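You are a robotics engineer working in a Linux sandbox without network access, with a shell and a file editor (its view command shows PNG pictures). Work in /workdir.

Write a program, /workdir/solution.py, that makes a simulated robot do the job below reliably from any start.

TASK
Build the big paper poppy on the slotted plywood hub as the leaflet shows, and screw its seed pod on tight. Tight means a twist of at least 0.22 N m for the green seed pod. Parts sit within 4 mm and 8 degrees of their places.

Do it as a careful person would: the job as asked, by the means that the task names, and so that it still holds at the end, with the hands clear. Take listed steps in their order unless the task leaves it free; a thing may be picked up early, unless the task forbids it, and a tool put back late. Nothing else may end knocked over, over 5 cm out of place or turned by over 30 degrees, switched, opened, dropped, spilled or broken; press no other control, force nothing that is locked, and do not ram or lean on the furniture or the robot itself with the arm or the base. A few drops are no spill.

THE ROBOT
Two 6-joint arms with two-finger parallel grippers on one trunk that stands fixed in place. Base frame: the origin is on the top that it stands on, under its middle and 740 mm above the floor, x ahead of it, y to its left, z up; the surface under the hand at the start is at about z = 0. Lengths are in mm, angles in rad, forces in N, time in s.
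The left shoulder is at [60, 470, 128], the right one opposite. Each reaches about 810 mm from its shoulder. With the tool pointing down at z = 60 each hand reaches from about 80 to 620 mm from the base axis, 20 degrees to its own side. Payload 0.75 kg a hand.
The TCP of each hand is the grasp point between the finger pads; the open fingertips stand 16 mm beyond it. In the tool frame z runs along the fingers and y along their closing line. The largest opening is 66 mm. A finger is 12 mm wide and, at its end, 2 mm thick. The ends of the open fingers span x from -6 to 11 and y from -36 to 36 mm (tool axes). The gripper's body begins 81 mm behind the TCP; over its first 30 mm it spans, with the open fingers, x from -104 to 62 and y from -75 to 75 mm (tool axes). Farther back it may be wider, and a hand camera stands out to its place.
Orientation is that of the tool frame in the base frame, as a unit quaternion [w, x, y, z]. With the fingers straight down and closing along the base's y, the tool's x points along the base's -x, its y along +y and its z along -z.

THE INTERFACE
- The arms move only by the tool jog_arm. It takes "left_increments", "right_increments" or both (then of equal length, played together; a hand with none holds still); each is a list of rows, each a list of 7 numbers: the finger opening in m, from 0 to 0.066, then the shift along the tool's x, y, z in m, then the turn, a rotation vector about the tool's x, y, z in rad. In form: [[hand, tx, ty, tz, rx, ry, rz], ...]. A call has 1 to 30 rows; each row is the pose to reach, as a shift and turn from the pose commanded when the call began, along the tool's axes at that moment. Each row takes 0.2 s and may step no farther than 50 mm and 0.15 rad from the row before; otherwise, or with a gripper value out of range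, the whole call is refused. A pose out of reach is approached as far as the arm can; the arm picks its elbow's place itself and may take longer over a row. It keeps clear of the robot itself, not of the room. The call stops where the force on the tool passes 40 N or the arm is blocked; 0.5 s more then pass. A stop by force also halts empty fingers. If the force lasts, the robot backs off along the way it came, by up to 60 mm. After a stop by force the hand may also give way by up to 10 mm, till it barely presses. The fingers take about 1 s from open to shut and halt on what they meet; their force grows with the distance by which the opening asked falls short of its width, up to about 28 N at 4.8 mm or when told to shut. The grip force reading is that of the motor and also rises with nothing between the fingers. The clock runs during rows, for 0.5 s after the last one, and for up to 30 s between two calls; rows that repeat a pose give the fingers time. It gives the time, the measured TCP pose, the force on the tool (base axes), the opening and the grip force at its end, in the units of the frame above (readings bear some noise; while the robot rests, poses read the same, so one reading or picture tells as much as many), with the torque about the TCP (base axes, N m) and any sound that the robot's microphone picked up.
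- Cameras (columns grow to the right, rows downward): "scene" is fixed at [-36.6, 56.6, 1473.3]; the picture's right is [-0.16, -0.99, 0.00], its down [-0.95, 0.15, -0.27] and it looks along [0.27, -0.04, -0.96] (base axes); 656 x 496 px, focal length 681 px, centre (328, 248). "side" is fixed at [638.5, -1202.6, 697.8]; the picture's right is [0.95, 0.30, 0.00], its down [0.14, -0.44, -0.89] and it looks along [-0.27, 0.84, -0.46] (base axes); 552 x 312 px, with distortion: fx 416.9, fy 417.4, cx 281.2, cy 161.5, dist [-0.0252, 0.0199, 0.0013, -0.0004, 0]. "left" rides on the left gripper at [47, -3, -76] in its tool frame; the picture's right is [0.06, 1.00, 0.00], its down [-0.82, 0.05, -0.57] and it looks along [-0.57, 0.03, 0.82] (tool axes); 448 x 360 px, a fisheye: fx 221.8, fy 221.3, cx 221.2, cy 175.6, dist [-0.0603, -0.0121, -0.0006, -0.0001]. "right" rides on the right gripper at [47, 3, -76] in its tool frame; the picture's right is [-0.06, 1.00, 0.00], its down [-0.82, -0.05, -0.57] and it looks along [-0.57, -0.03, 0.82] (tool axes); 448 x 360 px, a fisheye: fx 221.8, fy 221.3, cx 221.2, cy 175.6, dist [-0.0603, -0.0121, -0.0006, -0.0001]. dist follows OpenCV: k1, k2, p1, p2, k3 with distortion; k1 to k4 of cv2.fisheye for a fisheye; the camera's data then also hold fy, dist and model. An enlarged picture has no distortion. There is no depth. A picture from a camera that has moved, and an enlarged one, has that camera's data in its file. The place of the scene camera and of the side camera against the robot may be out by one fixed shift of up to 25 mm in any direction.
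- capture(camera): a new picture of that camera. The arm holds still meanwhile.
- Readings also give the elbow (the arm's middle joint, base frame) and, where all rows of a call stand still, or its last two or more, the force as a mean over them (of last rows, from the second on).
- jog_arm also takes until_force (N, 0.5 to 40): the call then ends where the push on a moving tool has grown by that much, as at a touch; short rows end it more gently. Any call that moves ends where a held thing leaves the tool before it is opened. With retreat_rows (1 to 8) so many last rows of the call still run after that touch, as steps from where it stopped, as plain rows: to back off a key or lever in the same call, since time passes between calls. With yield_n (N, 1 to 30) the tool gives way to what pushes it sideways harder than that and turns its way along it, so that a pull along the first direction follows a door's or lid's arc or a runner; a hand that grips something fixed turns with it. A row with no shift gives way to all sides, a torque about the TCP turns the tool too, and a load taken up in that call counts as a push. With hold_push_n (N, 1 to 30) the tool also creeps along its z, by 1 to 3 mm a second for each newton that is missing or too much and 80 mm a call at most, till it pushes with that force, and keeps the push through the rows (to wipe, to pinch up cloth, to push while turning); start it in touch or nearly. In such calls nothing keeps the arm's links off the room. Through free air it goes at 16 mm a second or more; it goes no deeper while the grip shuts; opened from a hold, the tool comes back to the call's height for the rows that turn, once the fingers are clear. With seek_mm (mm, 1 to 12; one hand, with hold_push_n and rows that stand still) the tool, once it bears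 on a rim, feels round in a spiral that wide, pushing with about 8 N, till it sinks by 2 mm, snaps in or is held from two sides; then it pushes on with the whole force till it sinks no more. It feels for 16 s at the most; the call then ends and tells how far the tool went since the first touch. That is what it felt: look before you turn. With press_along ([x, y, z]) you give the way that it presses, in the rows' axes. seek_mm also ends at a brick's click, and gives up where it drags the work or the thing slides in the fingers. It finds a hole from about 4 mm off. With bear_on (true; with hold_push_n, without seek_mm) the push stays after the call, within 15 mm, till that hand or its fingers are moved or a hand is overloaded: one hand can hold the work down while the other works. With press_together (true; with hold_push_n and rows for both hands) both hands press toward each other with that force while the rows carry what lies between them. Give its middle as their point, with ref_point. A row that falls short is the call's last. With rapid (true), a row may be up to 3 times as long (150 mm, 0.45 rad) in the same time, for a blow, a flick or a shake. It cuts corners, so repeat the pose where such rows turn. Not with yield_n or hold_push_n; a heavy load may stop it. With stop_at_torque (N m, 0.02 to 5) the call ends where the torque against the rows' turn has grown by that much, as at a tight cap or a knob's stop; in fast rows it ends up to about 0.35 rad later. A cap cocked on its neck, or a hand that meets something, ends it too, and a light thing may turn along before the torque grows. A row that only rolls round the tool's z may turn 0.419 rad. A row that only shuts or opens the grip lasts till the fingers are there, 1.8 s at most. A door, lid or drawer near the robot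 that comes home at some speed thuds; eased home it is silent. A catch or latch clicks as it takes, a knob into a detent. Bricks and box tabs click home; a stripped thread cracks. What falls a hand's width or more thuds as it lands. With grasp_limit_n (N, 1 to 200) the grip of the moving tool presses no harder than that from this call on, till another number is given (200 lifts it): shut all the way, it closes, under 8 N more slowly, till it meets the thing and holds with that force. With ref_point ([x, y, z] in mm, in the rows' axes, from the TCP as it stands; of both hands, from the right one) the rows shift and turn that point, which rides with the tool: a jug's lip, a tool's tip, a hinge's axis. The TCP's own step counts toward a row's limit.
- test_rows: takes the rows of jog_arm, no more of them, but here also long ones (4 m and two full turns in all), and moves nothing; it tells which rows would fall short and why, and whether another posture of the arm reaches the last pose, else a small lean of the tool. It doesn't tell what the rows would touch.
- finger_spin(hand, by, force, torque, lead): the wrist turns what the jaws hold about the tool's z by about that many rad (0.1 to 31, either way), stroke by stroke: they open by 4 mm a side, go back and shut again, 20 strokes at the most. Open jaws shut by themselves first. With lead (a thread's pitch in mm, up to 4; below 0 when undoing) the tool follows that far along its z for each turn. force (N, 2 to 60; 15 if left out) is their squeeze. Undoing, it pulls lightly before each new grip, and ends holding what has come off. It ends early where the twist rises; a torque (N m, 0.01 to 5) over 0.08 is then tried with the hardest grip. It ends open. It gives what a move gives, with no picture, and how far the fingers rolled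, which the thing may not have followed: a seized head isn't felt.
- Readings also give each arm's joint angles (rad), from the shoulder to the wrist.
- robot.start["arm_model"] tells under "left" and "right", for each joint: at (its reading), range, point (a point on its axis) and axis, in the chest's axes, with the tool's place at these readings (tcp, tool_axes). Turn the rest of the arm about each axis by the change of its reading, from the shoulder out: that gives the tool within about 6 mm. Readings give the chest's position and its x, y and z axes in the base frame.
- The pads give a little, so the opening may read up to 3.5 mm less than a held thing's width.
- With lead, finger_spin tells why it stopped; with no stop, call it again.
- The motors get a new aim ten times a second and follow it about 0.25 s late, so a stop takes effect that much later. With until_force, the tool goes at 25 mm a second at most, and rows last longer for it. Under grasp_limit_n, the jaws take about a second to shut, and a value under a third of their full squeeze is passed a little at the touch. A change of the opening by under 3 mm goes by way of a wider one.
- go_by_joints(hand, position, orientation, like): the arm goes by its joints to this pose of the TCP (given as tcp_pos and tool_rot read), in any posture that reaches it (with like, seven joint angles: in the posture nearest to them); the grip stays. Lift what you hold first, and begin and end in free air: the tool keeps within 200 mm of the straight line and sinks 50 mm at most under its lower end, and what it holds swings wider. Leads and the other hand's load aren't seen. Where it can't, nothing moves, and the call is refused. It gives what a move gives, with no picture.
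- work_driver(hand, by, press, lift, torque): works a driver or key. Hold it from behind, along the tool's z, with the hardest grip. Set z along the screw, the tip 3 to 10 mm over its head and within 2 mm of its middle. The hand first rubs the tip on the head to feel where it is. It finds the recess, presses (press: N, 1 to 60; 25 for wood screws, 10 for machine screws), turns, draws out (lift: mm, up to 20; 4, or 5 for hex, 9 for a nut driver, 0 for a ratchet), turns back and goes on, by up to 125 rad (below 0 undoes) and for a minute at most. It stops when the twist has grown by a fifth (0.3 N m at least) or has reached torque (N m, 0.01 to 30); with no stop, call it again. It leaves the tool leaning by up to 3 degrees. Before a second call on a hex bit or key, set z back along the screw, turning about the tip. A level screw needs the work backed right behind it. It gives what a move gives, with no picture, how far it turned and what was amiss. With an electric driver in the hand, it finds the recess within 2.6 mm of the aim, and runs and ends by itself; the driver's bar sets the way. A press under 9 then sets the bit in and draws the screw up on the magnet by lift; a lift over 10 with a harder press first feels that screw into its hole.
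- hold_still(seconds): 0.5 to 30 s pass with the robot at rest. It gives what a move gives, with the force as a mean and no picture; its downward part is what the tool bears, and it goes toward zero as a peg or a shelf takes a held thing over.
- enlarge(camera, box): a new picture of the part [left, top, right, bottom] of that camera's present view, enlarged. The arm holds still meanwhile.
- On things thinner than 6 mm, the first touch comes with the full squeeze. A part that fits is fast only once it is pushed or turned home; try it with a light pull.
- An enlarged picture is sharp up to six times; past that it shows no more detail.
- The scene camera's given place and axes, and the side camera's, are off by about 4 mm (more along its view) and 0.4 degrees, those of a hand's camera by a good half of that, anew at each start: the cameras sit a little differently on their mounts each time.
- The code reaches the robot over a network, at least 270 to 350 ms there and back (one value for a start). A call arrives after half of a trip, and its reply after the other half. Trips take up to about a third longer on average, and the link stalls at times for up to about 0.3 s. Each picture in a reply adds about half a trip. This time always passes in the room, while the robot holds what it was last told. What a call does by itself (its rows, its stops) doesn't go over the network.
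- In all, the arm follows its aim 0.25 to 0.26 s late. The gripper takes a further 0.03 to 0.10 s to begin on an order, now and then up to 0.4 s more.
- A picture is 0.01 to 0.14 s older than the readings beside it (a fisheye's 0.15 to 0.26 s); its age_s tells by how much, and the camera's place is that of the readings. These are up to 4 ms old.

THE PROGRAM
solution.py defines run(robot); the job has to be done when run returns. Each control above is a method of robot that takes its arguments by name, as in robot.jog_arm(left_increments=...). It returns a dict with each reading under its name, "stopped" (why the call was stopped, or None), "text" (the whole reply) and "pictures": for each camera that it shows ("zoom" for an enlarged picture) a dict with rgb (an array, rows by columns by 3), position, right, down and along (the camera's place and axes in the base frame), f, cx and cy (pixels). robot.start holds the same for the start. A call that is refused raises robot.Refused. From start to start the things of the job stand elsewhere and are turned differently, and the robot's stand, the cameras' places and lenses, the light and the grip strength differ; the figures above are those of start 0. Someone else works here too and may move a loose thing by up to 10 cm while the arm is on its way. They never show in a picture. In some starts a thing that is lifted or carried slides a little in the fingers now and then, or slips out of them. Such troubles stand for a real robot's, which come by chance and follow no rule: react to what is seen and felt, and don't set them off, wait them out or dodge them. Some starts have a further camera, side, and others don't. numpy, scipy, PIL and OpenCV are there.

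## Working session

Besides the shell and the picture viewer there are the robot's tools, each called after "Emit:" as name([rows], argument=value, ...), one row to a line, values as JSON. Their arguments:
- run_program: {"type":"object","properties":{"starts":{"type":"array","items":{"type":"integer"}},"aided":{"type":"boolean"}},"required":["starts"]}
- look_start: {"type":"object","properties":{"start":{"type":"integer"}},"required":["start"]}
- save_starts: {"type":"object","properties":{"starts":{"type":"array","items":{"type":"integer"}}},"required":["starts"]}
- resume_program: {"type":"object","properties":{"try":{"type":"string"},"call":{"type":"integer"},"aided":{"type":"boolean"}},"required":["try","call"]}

Start 0 reads:
clock: 0.0
left_tcp_pos: [345.1, 70.1, 212.0]
left_tool_rot: [-0.007, 0.003, 1.0, 0.01]
left_ft_force: [0.6, -0.8, 0.2]
left_moment: [0.01, 0.0, 0.04]
left_opening: 66.0
left_gripper_force: 0.0
left_joint angles: [0.951, 0.52, 0.0, 0.874, 0.002, 1.772, 0.944]
left_elbow: [177.2, 309.1, 359.8]
right_tcp_pos: [317.3, -155.2, 213.8]
right_tool_rot: [-0.006, -0.002, 1.0, -0.007]
right_ft_force: [0.4, 0.2, -0.1]
right_moment: [-0.01, 0.0, -0.01]
right_opening: 66.0
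right_gripper_force: 0.1
right_joint angles: [0.885, 0.175, 0.0, 1.396, 0.002, 1.592, 0.878]
right_elbow: [131.5, -384.0, 412.3]
chest position: [0.1, 0.0, 128.0]
chest axes: [[1.0, -0.0002, 0.0], [0.0002, 1.0, 0.0], [0.0, 0.0, 1.0]]
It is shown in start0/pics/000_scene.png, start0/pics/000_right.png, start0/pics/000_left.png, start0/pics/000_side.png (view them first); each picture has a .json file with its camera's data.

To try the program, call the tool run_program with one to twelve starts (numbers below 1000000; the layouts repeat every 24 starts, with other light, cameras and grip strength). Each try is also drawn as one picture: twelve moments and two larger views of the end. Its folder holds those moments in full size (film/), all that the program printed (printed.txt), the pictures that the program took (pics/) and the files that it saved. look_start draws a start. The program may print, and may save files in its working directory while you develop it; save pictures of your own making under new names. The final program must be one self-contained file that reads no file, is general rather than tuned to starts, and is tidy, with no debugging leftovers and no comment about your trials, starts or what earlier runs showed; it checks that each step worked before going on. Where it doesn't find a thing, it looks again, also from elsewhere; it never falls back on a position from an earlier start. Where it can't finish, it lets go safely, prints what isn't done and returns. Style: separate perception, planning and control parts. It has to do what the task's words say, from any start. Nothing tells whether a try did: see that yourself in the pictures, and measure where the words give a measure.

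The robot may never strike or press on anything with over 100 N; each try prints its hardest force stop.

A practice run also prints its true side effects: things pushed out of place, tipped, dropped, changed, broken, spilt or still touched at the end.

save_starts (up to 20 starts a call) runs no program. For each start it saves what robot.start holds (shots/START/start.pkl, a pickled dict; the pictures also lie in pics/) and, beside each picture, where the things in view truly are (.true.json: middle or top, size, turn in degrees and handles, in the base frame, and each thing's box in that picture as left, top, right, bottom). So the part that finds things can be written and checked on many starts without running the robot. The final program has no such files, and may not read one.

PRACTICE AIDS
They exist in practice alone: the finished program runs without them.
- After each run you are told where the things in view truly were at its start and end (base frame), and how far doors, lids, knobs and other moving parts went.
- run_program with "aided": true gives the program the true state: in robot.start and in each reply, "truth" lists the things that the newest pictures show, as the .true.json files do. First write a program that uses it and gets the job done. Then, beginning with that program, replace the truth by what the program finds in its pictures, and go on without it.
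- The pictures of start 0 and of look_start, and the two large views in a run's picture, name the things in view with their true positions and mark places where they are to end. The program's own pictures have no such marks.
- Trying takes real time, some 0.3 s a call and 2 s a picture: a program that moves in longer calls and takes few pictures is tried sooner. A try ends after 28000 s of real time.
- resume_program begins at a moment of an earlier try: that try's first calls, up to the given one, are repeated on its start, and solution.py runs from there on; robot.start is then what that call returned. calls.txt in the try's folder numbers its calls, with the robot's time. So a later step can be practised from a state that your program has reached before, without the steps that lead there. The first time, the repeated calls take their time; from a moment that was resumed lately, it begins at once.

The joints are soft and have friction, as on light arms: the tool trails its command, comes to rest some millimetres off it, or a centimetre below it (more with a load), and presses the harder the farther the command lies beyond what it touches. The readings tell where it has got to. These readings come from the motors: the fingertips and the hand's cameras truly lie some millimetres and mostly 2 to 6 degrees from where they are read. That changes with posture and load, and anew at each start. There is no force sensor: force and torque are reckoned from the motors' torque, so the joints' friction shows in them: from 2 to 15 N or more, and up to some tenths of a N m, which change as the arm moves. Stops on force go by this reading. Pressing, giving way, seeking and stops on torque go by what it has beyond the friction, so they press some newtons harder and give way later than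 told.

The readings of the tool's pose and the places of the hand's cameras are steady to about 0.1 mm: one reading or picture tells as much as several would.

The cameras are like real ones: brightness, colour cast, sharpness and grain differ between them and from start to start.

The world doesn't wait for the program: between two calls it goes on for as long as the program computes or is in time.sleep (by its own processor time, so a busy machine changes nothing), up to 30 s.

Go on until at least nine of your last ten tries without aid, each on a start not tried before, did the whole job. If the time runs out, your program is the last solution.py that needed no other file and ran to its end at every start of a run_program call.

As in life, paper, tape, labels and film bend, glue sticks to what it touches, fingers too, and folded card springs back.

```bash
cd /workdir && ls -laR . | head -50 && cat start0/pics/*.json
```

```text
.:
total 16
drwxr-xr-x  4 agent agent 4096 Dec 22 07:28 .
drwxr-xr-x 22 root  root  4096 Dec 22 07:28 ..
drwxr-xr-x  2 agent agent 4096 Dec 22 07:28 pics
drwxr-xr-x  3 agent agent 4096 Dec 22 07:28 start0

./pics:
total 8
drwxr-xr-x 2 agent agent 4096 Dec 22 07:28 .
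drwxr-xr-x 4 agent agent 4096 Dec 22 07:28 ..

./start0:
total 12
drwxr-xr-x 3 agent agent 4096 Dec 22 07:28 .
drwxr-xr-x 4 agent agent 4096 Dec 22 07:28 ..
drwxr-xr-x 2 agent agent 4096 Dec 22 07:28 pics

./start0/pics:
total 1164
drwxr-xr-x 2 agent agent   4096 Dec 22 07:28 .
drwxr-xr-x 3 agent agent   4096 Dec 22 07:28 ..
-rw-r--r-- 1 agent agent    271 Jan  1  1970 000_left.json
-rw-r--r-- 1 agent agent 234417 Jan  1  1970 000_left.png
-rw-r--r-- 1 agent agent    275 Jan  1  1970 000_right.json
-rw-r--r-- 1 agent agent 220802 Jan  1  1970 000_right.png
-rw-r--r-- 1 agent agent    195 Jan  1  1970 000_scene.json
-rw-r--r-- 1 agent agent 456274 Jan  1  1970 000_scene.png
-rw-r--r-- 1 agent agent    275 Jan  1  1970 000_side.json
-rw-r--r-- 1 agent agent 249399 Jan  1  1970 000_side.png
{"position": [299.5, 65.6, 287.0], "right": [-0.0517, 0.9985, 0.0189], "down": [0.825, 0.032, 0.5642], "along": [0.5628, 0.0448, -0.8254], "f": 221.8, "cx": 221.2, "cy": 175.6, "fy": 221.3, "dist": [-0.0603, -0.0121, -0.0006, -0.0001], "model": "fisheye", "age_s": 0.209}{"position": [270.7, -152.4, 289.8], "right": [0.0552, 0.9983, -0.016], "down": [0.8242, -0.0365, 0.5651], "along": [0.5635, -0.0444, -0.8249], "f": 221.8, "cx": 221.2, "cy": 175.6, "fy": 221.3, "dist": [-0.0603, -0.0121, -0.0006, -0.0001], "model": "fisheye", "age_s": 0.24}{"position": [-36.6, 56.6, 1473.3], "right": [-0.1569, -0.9876, 0.0], "down": [-0.9512, 0.1511, -0.269], "along": [0.2656, -0.0422, -0.9631], "f": 681.4, "cx": 328.0, "cy": 248.0, "age_s": 0.025}{"position": [638.5, -1202.6, 697.8], "right": [0.9535, 0.3013, 0.0], "down": [0.1401, -0.4433, -0.8854], "along": [-0.2668, 0.8442, -0.4649], "f": 416.9, "cx": 281.2, "cy": 161.5, "fy": 417.4, "dist": [-0.0252, 0.0199, 0.0013, -0.0004, 0], "model": "radial", "age_s":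 0.022}
```

View /workdir/start0/pics/000_scene.png

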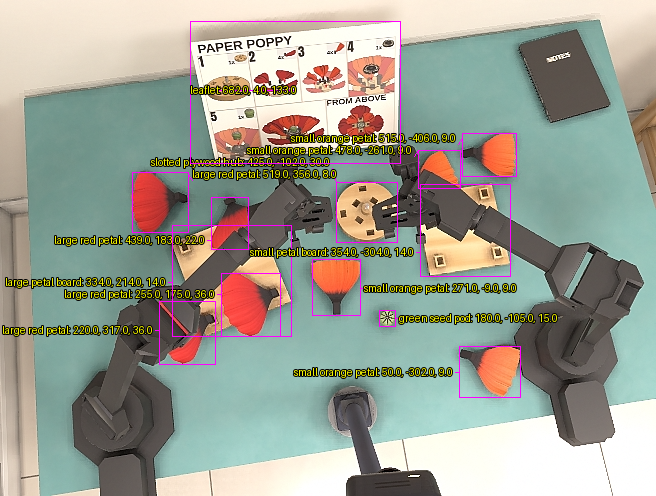

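View /workdir/start0/pics/000_right.png

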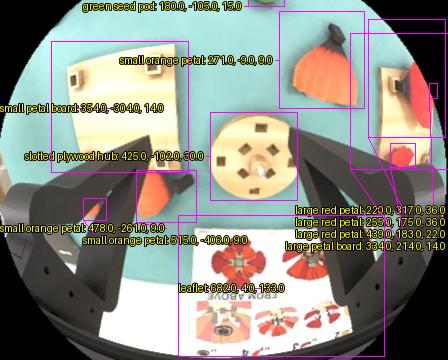

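View /workdir/start0/pics/000_left.png

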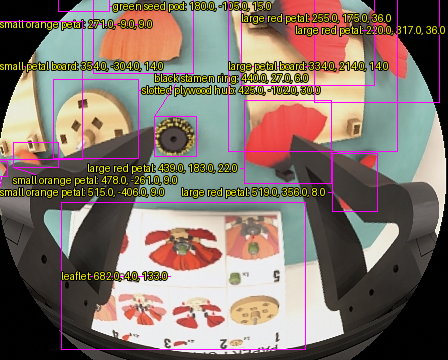

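View /workdir/start0/pics/000_side.png

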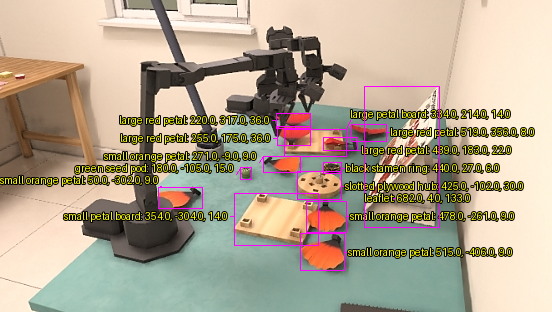

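Emit:
save_starts(starts=[0,1,2,3,4,5,6,7,8,9,10,11])

```text
shots/0: start.pkl, pics/000_scene.true.json, pics/000_right.true.json, pics/000_left.true.json, pics/000_side.true.json
shots/1: start.pkl, pics/000_scene.true.json, pics/000_right.true.json, pics/000_left.true.json, pics/000_side.true.json
shots/2: start.pkl, pics/000_scene.true.json, pics/000_right.true.json, pics/000_left.true.json, pics/000_side.true.json
shots/3: start.pkl, pics/000_scene.true.json, pics/000_right.true.json, pics/000_left.true.json, pics/000_side.true.json
shots/4: start.pkl, pics/000_scene.true.json, pics/000_right.true.json, pics/000_left.true.json, pics/000_side.true.json
shots/5: start.pkl, pics/000_scene.true.json, pics/000_right.true.json, pics/000_left.true.json, pics/000_side.true.json
shots/6: start.pkl, pics/000_scene.true.json, pics/000_right.true.json, pics/000_left.true.json, pics/000_side.true.json
shots/7: start.pkl, pics/000_scene.true.json, pics/000_right.true.json, pics/000_left.true.json, pics/000_side.true.json
shots/8: start.pkl, pics/000_scene.true.json, pics/000_right.true.json, pics/000_left.true.json, pics/000_side.true.json
shots/9: start.pkl, pics/000_scene.true.json, pics/000_right.true.json, pics/000_left.true.json, pics/000_side.true.json
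shots/10: start.pkl, pics/000_scene.true.json, pics/000_right.true.json, pics/000_left.true.json, pics/000_side.true.json
shots/11: start.pkl, pics/000_scene.true.json, pics/000_right.true.json, pics/000_left.true.json, pics/000_side.true.json
```

```bash
cd /workdir && nproc && free -g && python3 -V && python3 -c "import cv2,scipy,numpy;print(cv2.__version__,scipy.__version__,numpy.__version__)"; pip list 2>/dev/null | head -50; ls -R shots | head -40
```

```text
2
               total        used        free      shared  buff/cache   available
Mem:               3           0           3           0           0           3
Swap:              0           0           0
Python 3.13.15
4.12.0 1.16.1 2.3.5
shots:
0
1
10
11
2
3
4
5
6
7
8
9

shots/0:
pics
start.pkl

shots/0/pics:
000_left.json
000_left.png
000_left.true.json
000_right.json
000_right.png
000_right.true.json
000_scene.json
000_scene.png
000_scene.true.json
000_side.json
000_side.png
000_side.true.json

shots/1:
pics
start.pkl

shots/1/pics:
000_left.json
000_left.png
000_left.true.json
```

```bash
cd /workdir && cat shots/0/pics/000_scene.true.json; echo; cat shots/0/pics/000_left.true.json; echo; python3 -c "
import pickle,numpy as np
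d=pickle.load(open('shots/0/start.pkl','rb'))
for k,v in d.items():
    if k=='pictures':
        for c,p in v.items(): print(c,{a:(b if a!='rgb' else b.shape) for a,b in p.items()})
    else: print(k,':',v)
"
```

```text
{"time_s": 0.0, "things": [{"name": "slotted plywood hub", "centre": [425.0, -102.0, 30.0], "size": [136.0, 136.0, 60.0], "yaw": 90.0, "tilt": 0, "foot_top_z": [0.0, 60.0], "box": [336, 182, 397, 242]}, {"name": "large red petal", "centre": [220.0, 317.0, 36.0], "size": [117.0, 142.0, 57.0], "yaw": 104.0, "tilt": 5, "foot_top_z": [2.0, 70.0], "box": [159, 301, 215, 364]}, {"name": "large red petal", "centre": [519.0, 356.0, 8.0], "size": [117.0, 142.0, 57.0], "yaw": 90.0, "tilt": 22, "foot_top_z": [-40.0, 57.0], "box": [132, 172, 188, 232]}, {"name": "large red petal", "centre": [255.0, 175.0, 36.0], "size": [117.0, 142.0, 57.0], "yaw": 104.0, "tilt": 5, "foot_top_z": [2.0, 70.0], "box": [221, 273, 280, 336]}, {"name": "large red petal", "centre": [439.0, 183.0, 22.0], "size": [117.0, 142.0, 57.0], "yaw": -162.0, "tilt": 23, "foot_top_z": [-39.0, 84.0], "box": [211, 197, 248, 249]}, {"name": "small orange petal", "centre": [271.0, -9.0, 9.0], "size": [97.0, 104.0, 89.0], "yaw": -7.0, "tilt": 41, "foot_top_z": [-57.0, 74.0], "box": [312, 259, 360, 315]}, {"name": "small orange petal", "centre": [478.0, -261.0, 9.0], "size": [97.0, 104.0, 89.0], "yaw": -78.0, "tilt": 41, "foot_top_z": [-57.0, 74.0], "box": [418, 150, 460, 188]}, {"name": "small orange petal", "centre": [50.0, -302.0, 9.0], "size": [97.0, 104.0, 89.0], "yaw": -123.0, "tilt": 41, "foot_top_z": [-57.0, 74.0], "box": [459, 346, 520, 397]}, {"name": "small orange petal", "centre": [515.0, -406.0, 9.0], "size": [97.0, 104.0, 89.0], "yaw": -104.0, "tilt": 41, "foot_top_z": [-57.0, 74.0], "box":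 [462, 133, 516, 176]}, {"name": "black stamen ring", "centre": [440.0, 27.0, 6.0], "size": [58.0, 58.0, 12.0], "yaw": 145.0, "tilt": 0, "foot_top_z": [0.0, 12.0]}, {"name": "green seed pod", "centre": [180.0, -105.0, 15.0], "size": [34.0, 34.0, 30.0], "yaw": -108.0, "tilt": 0, "foot_top_z": [0.0, 30.0], "box": [379, 310, 395, 326]}, {"name": "large petal board", "centre": [334.0, 214.0, 14.0], "size": [196.0, 222.0, 27.0], "yaw": -76.0, "tilt": 0, "foot_top_z": [0.0, 27.0], "box": [172, 225, 291, 336]}, {"name": "small petal board", "centre": [354.0, -304.0, 14.0], "size": [178.0, 188.0, 27.0], "yaw": -90.0, "tilt": 0, "foot_top_z": [0.0, 27.0], "box": [420, 184, 510, 276]}, {"name": "leaflet", "centre": [682.0, 4.0, 133.0], "size": [420.0, 193.0, 265.0], "yaw": -92.0, "tilt": 0, "foot_top_z": [0.0, 265.0], "box": [190, 21, 400, 163]}]}
{"time_s": 0.0, "things": [{"name": "slotted plywood hub", "centre": [425.0, -102.0, 30.0], "size": [136.0, 136.0, 60.0], "yaw": 90.0, "tilt": 0, "foot_top_z": [0.0, 60.0], "box": [53, 79, 138, 158]}, {"name": "large red petal", "centre": [220.0, 317.0, 36.0], "size": [117.0, 142.0, 57.0], "yaw": 104.0, "tilt": 5, "foot_top_z": [2.0, 70.0], "box": [314, -36, 439, 102]}, {"name": "large red petal", "centre": [519.0, 356.0, 8.0], "size": [117.0, 142.0, 57.0], "yaw": 90.0, "tilt": 22, "foot_top_z": [-40.0, 57.0], "box": [332, 153, 377, 211]}, {"name": "large red petal", "centre": [255.0, 175.0, 36.0], "size": [117.0, 142.0, 57.0], "yaw": 104.0, "tilt": 5, "foot_top_z": [2.0, 70.0], "box": [241, -44, 374, 85]}, {"name": "large red petal", "centre": [439.0, 183.0, 22.0], "size": [117.0, 142.0, 57.0], "yaw": -162.0, "tilt": 23, "foot_top_z": [-39.0, 84.0], "box": [244, 100, 331, 183]}, {"name": "small orange petal", "centre": [271.0, -9.0, 9.0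], "size": [97.0, 104.0, 89.0], "yaw": -7.0, "tilt": 41, "foot_top_z": [-57.0, 74.0], "box": [93, -26, 193, 73]}, {"name": "small orange petal", "centre": [478.0, -261.0, 9.0], "size": [97.0, 104.0, 89.0], "yaw": -78.0, "tilt": 41, "foot_top_z": [-57.0, 74.0], "box": [13, 142, 58, 167]}, {"name": "small orange petal", "centre": [50.0, -302.0, 9.0], "size": [97.0, 104.0, 89.0], "yaw": -123.0, "tilt": 41, "foot_top_z": [-57.0, 74.0]}, {"name": "small orange petal", "centre": [515.0, -406.0, 9.0], "size": [97.0, 104.0, 89.0], "yaw": -104.0, "tilt": 41, "foot_top_z": [-57.0, 74.0], "box": [-5, 161, 7, 176]}, {"name": "black stamen ring", "centre": [440.0, 27.0, 6.0], "size": [58.0, 58.0, 12.0], "yaw": 145.0, "tilt": 0, "foot_top_z": [0.0, 12.0], "box": [154, 116, 196, 156]}, {"name": "green seed pod", "centre": [180.0, -105.0, 15.0], "size": [34.0, 34.0, 30.0], "yaw": -108.0, "tilt": 0, "foot_top_z": [0.0, 30.0], "box": [58, -29, 109, 11]}, {"name": "large petal board", "centre": [334.0, 214.0, 14.0], "size": [196.0, 222.0, 27.0], "yaw": -76.0, "tilt": 0, "foot_top_z": [0.0, 27.0], "box": [228, -16, 397, 151]}, {"name": "small petal board", "centre": [354.0, -304.0, 14.0], "size": [178.0, 188.0, 27.0], "yaw": -90.0, "tilt": 0, "foot_top_z": [0.0, 27.0], "box": [-5, 21, 82, 159]}, {"name": "leaflet", "centre": [682.0, 4.0, 133.0], "size": [420.0, 193.0, 265.0], "yaw": -92.0, "tilt": 0, "foot_top_z": [0.0, 265.0], "box": [61, 202, 305, 349]}]}
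stopped : None
text : clock: 0.0
left_tcp_pos: [345.1, 70.1, 212.0]
left_tool_rot: [-0.007, 0.003, 1.0, 0.01]
left_ft_force: [0.6, -0.8, 0.2]
left_moment: [0.01, 0.0, 0.04]
left_opening: 66.0
left_gripper_force: 0.0
left_joint angles: [0.951, 0.52, 0.0, 0.874, 0.002, 1.772, 0.944]
left_elbow: [177.2, 309.1, 359.8]
right_tcp_pos: [317.3, -155.2, 213.8]
right_tool_rot: [-0.006, -0.002, 1.0, -0.007]
right_ft_force: [0.4, 0.2, -0.1]
right_moment: [-0.01, 0.0, -0.01]
right_opening: 66.0
right_gripper_force: 0.1
right_joint angles: [0.885, 0.175, 0.0, 1.396, 0.002, 1.592, 0.878]
right_elbow: [131.5, -384.0, 412.3]
chest position: [0.1, 0.0, 128.0]
chest axes: [[1.0, -0.0002, 0.0], [0.0002, 1.0, 0.0], [0.0, 0.0, 1.0]]
clock : 0.0
left_tcp_pos : [345.1, 70.1, 212.0]
left_tool_rot : [-0.007, 0.003, 1.0, 0.01]
left_ft_force : [0.6, -0.8, 0.2]
left_moment : [0.01, 0.0, 0.04]
left_opening : 66.0
left_gripper_force : 0.0
left_joint angles : [0.951, 0.52, 0.0, 0.874, 0.002, 1.772, 0.944]
left_elbow : [177.2, 309.1, 359.8]
right_tcp_pos : [317.3, -155.2, 213.8]
right_tool_rot : [-0.006, -0.002, 1.0, -0.007]
right_ft_force : [0.4, 0.2, -0.1]
right_moment : [-0.01, 0.0, -0.01]
right_opening : 66.0
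right_gripper_force : 0.1
right_joint angles : [0.885, 0.175, 0.0, 1.396, 0.002, 1.592, 0.878]
right_elbow : [131.5, -384.0, 412.3]
chest position : [0.1, 0.0, 128.0]
chest axes : [[1.0, -0.0002, 0.0], [0.0002, 1.0, 0.0], [0.0, 0.0, 1.0]]
scene {'position': array([ -36.6,   56.6, 1473.3]), 'right': array([-0.1569, -0.9876,  0.    ]), 'down': array([-0.9512,  0.1511, -0.269 ]), 'along': array([ 0.2656, -0.0422, -0.9631]), 'f': 681.4, 'cx': 328.0, 'cy': 248.0, 'age_s': 0.025, 'rgb': (496, 656, 3)}
right {'position': array([ 270.7, -152.4,  289.8]), 'right': array([ 0.0552,  0.9983, -0.016 ]), 'down': array([ 0.8242, -0.0365,  0.5651]), 'along': array([ 0.5635, -0.0444, -0.8249]), 'f': 221.8, 'cx': 221.2, 'cy': 175.6, 'fy': 221.3, 'dist': array([-0.0603, -0.0121, -0.0006, -0.0001]), 'model': 'fisheye', 'age_s': 0.24, 'rgb': (360, 448, 3)}
left {'position': array([299.5,  65.6, 287. ]), 'right': array([-0.0517,  0.9985,  0.0189]), 'down': array([0.825 , 0.032 , 0.5642]), 'along': array([ 0.5628,  0.0448, -0.8254]), 'f': 221.8, 'cx': 221.2, 'cy': 175.6, 'fy': 221.3, 'dist': array([-0.0603, -0.0121, -0.0006, -0.0001]), 'model': 'fisheye', 'age_s': 0.209, 'rgb': (360, 448, 3)}
side {'position': array([  638.5, -1202.6,   697.8]), 'right': array([0.9535, 0.3013, 0.    ]), 'down': array([ 0.1401, -0.4433, -0.8854]), 'along': array([-0.2668,  0.8442, -0.4649]), 'f': 416.9, 'cx': 281.2, 'cy': 161.5, 'fy': 417.4, 'dist': array([-0.0252,  0.0199,  0.0013, -0.0004,  0.    ]), 'model': 'radial', 'age_s': 0.022, 'rgb': (312, 552, 3)}
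arm_model : {'left': {'at': [0.95086, 0.51941, 0.0, 0.87458, 0.00157, 1.77186, 0.9437], 'range': [[-3.05433, 3.05433], [-1.81514, 1.22173], [0.0, 0.0], [0.03491, 3.10669], [-3.05433, 3.05433], [-1.8326, 2.19911], [-3.05433, 3.05433]], 'point': [[60.0, 470.0, -48.0], [60.0, 470.0, 0.0], [60.0, 470.0, 0.0], [176.5, 306.7, 230.9], [290.9, 146.5, 266.1], [348.1, 66.4, 283.7], [346.5, 68.3, 179.0]], 'axis': [[0.0, 0.0, -1.0], [0.8139, 0.581, 0.0], [0.0, 0.0, 0.0], [0.8139, 0.581, 0.0], [-0.5719, 0.8012, -0.176], [0.8141, 0.5808, -0.0015], [0.0153, -0.0188, 0.9997]], 'slides': [False, False, False, False, False, False, False], 'tcp': [345.1, 70.1, 84.0], 'tool_axes': [[-0.9999, 0.0066, 0.0146], [0.0068, 0.9998, 0.0187], [-0.0145, 0.0188, -0.9997]]}, 'right': {'at': [0.88488, 0.17401, 0.0, 1.39644, 0.00122, 1.59122, 0.87825], 'range': [[-3.05433, 3.05433], [-1.81514, 1.22173], [0.0, 0.0], [0.03491, 3.10669], [-3.05433, 3.05433], [-1.8326, 2.19911], [-3.05433, 3.05433]], 'point': [[60.0, -470.0, -48.0], [60.0, -470.0, 0.0], [60.0, -470.0, 0.0], [130.0, -384.4, 285.2], [256.7, -229.7, 285.3], [320.1, -152.3, 285.3], [318.7, -153.8, 180.6]], 'axis': [[0.0, 0.0, 1.0], [-0.7738, 0.6334, 0.0], [0.0, 0.0, 0.0], [-0.7738, 0.6334, 0.0], [0.6334, 0.7738, 0.0004], [-0.7738, 0.6334, 0.0012], [-0.0136, -0.0146, -0.9998]], 'slides': [False, False, False, False, False, False, False], 'tcp': [317.4, -155.2, 85.6], 'tool_axes': [[-0.9999, -0.0056, 0.0129], [-0.0058, 0.9999, -0.0145], [-0.0128, -0.0146, -0.9998]]}}
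```

```bash
cd /workdir && mkdir -p v && python3 -c "
from PIL import Image
ims=[Image.open(f'shots/{i}/pics/000_scene.png') for i in range(12)]
print([i.size for i in ims])
for k in range(2):
    W=Image.new('RGB',(656*3,496*2))
    for j in range(6): W.paste(ims[k*6+j],((j%3)*656,(j//3)*496))
    W.save(f'v/scenes{k}.png')
"
```

```text
[(656, 496), (656, 496), (656, 496), (656, 496), (656, 496), (656, 496), (656, 496), (656, 496), (656, 496), (656, 496), (656, 496), (656, 496)]
```

View /workdir/v/scenes0.png

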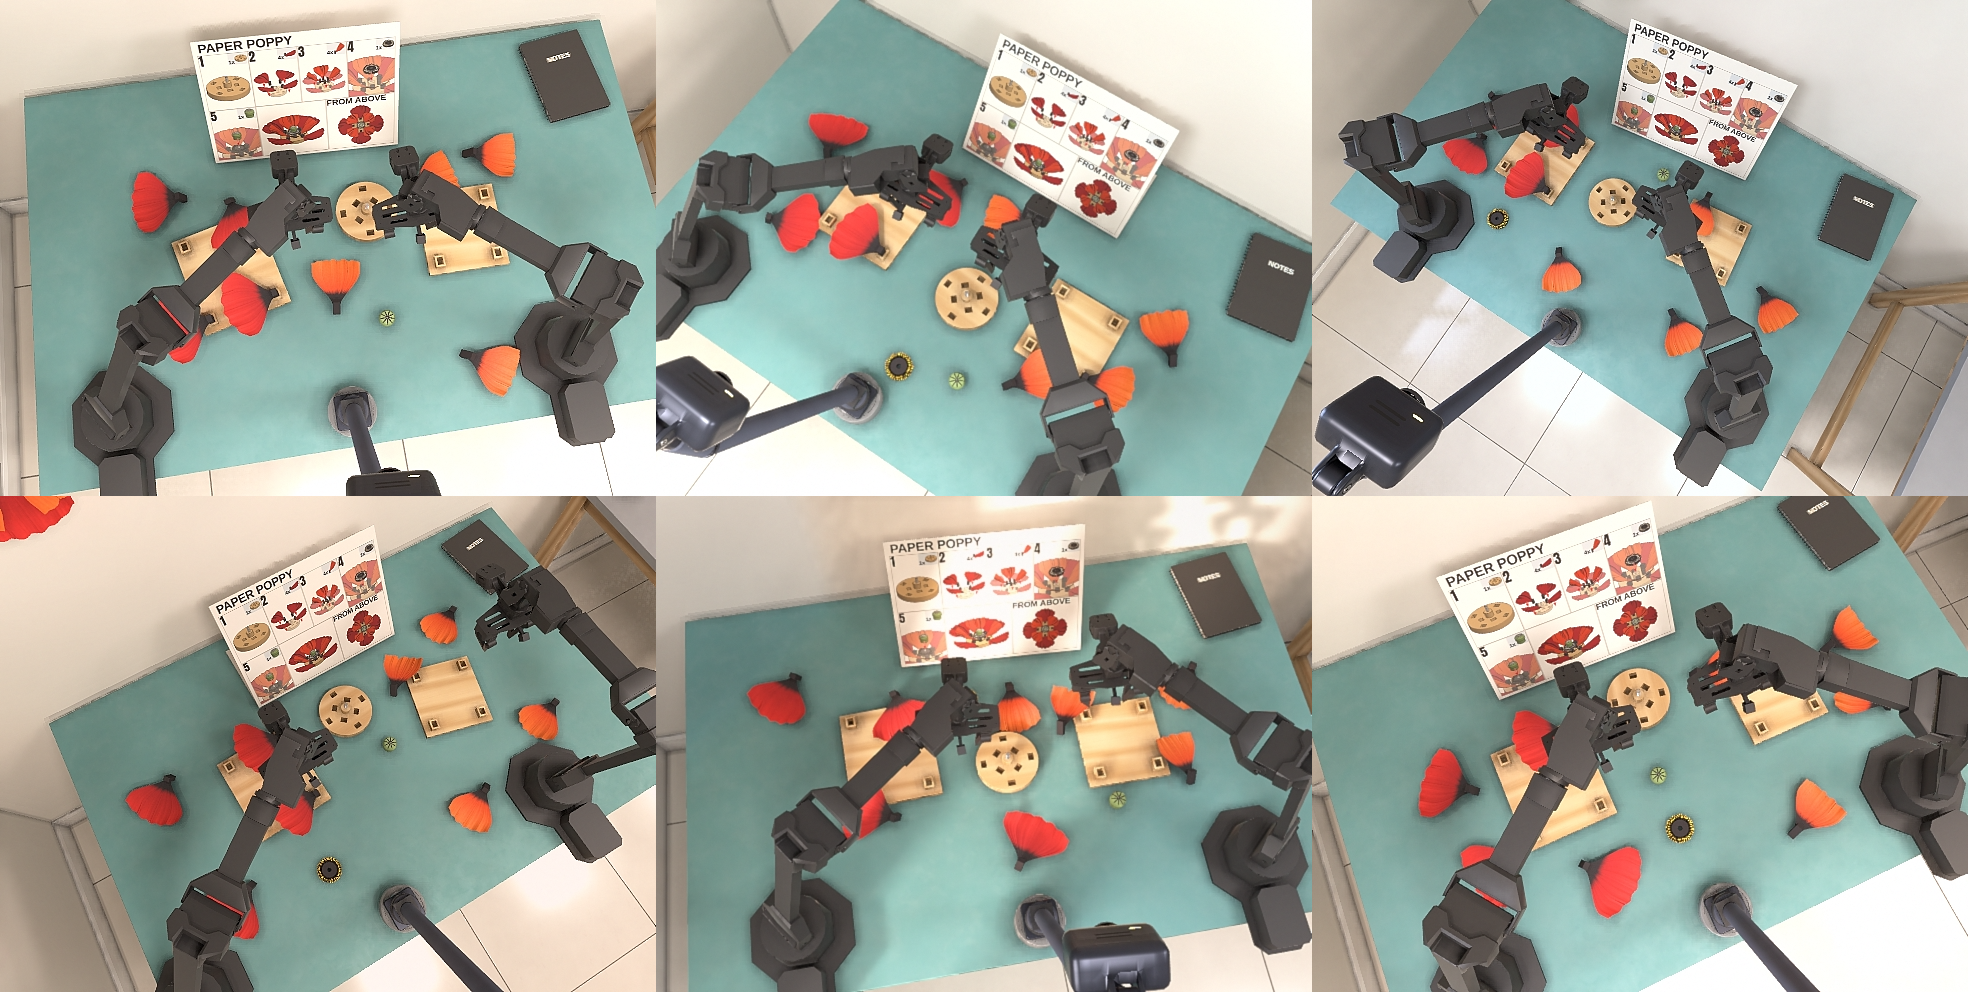

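View /workdir/v/scenes1.png

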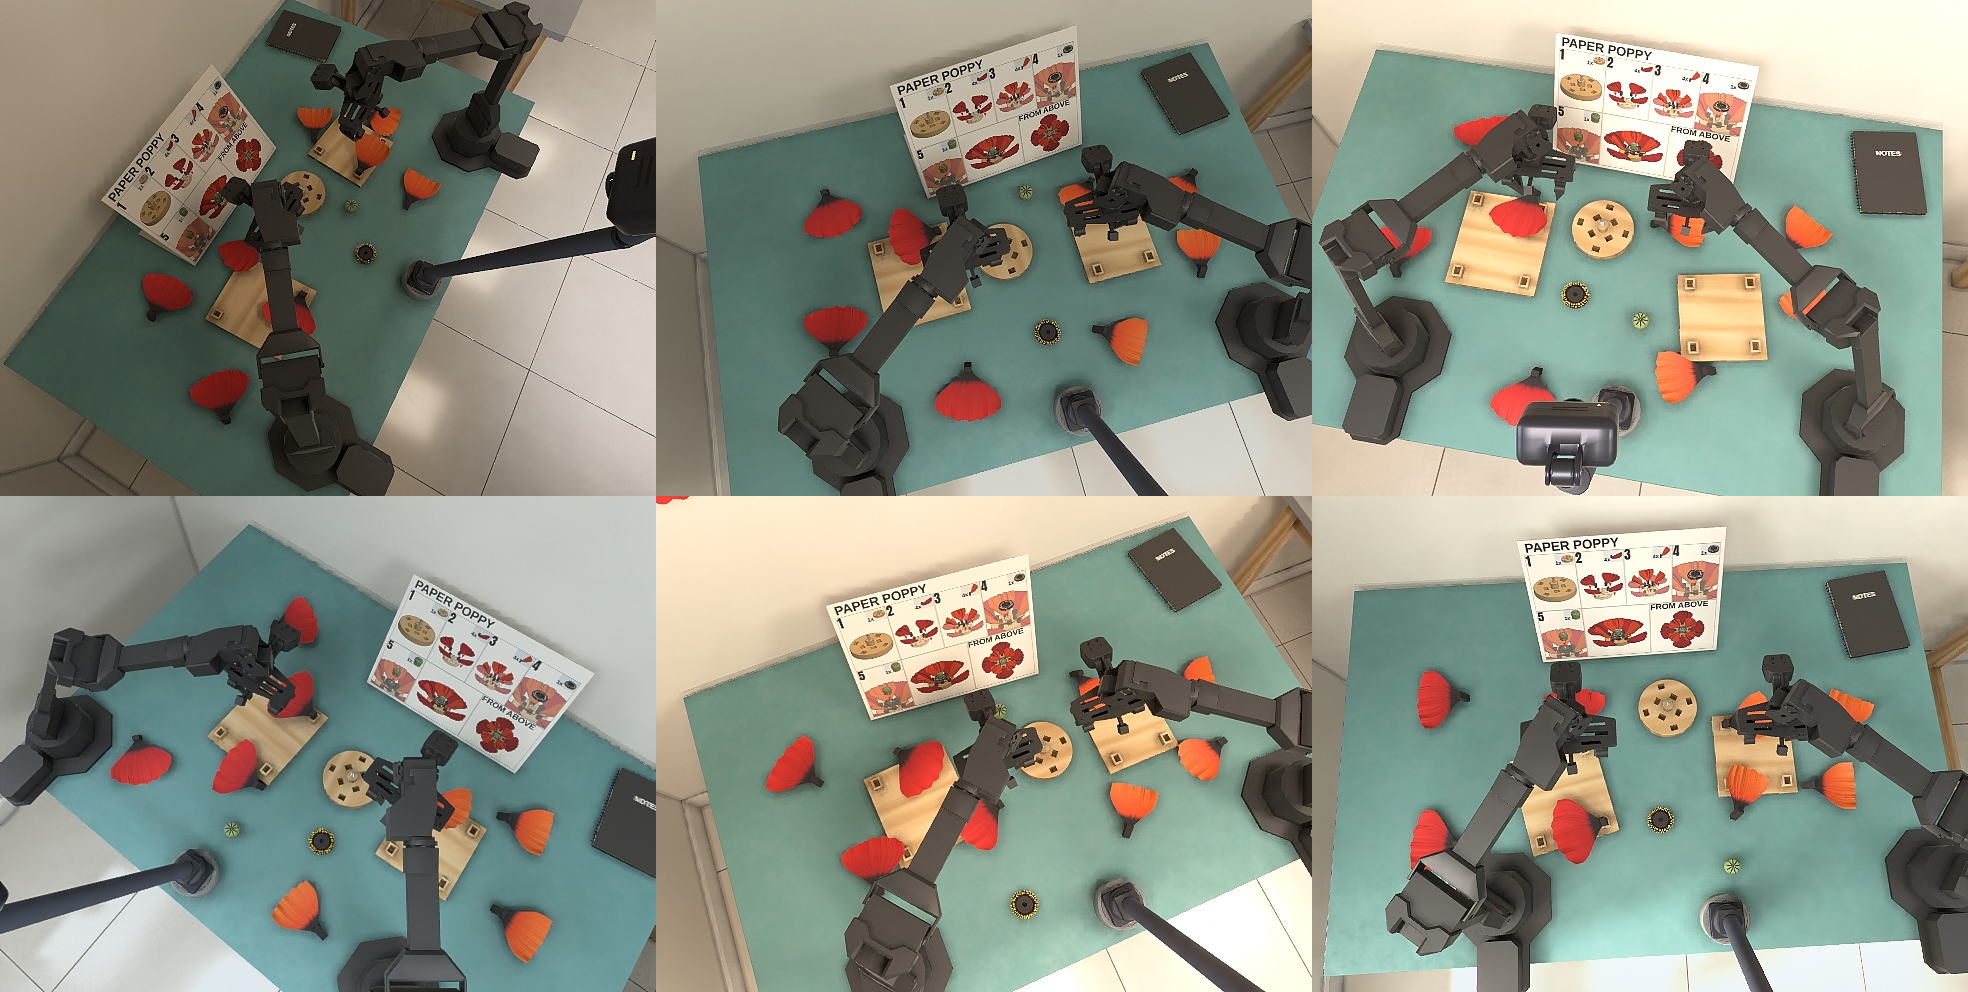

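Emit:
save_starts(starts=[12,13,14,15,16,17,18,19,20,21,22,23])

```text
shots/12: start.pkl, pics/000_scene.true.json, pics/000_right.true.json, pics/000_left.true.json, pics/000_side.true.json
shots/13: start.pkl, pics/000_scene.true.json, pics/000_right.true.json, pics/000_left.true.json, pics/000_side.true.json
shots/14: start.pkl, pics/000_scene.true.json, pics/000_right.true.json, pics/000_left.true.json, pics/000_side.true.json
shots/15: start.pkl, pics/000_scene.true.json, pics/000_right.true.json, pics/000_left.true.json, pics/000_side.true.json
shots/16: start.pkl, pics/000_scene.true.json, pics/000_right.true.json, pics/000_left.true.json, pics/000_side.true.json
shots/17: start.pkl, pics/000_scene.true.json, pics/000_right.true.json, pics/000_left.true.json, pics/000_side.true.json
shots/18: start.pkl, pics/000_scene.true.json, pics/000_right.true.json, pics/000_left.true.json, pics/000_side.true.json
shots/19: start.pkl, pics/000_scene.true.json, pics/000_right.true.json, pics/000_left.true.json, pics/000_side.true.json
shots/20: start.pkl, pics/000_scene.true.json, pics/000_right.true.json, pics/000_left.true.json, pics/000_side.true.json
shots/21: start.pkl, pics/000_scene.true.json, pics/000_right.true.json, pics/000_left.true.json, pics/000_side.true.json
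shots/22: start.pkl, pics/000_scene.true.json, pics/000_right.true.json, pics/000_left.true.json, pics/000_side.true.json
shots/23: start.pkl, pics/000_scene.true.json, pics/000_right.true.json, pics/000_left.true.json, pics/000_side.true.json
```

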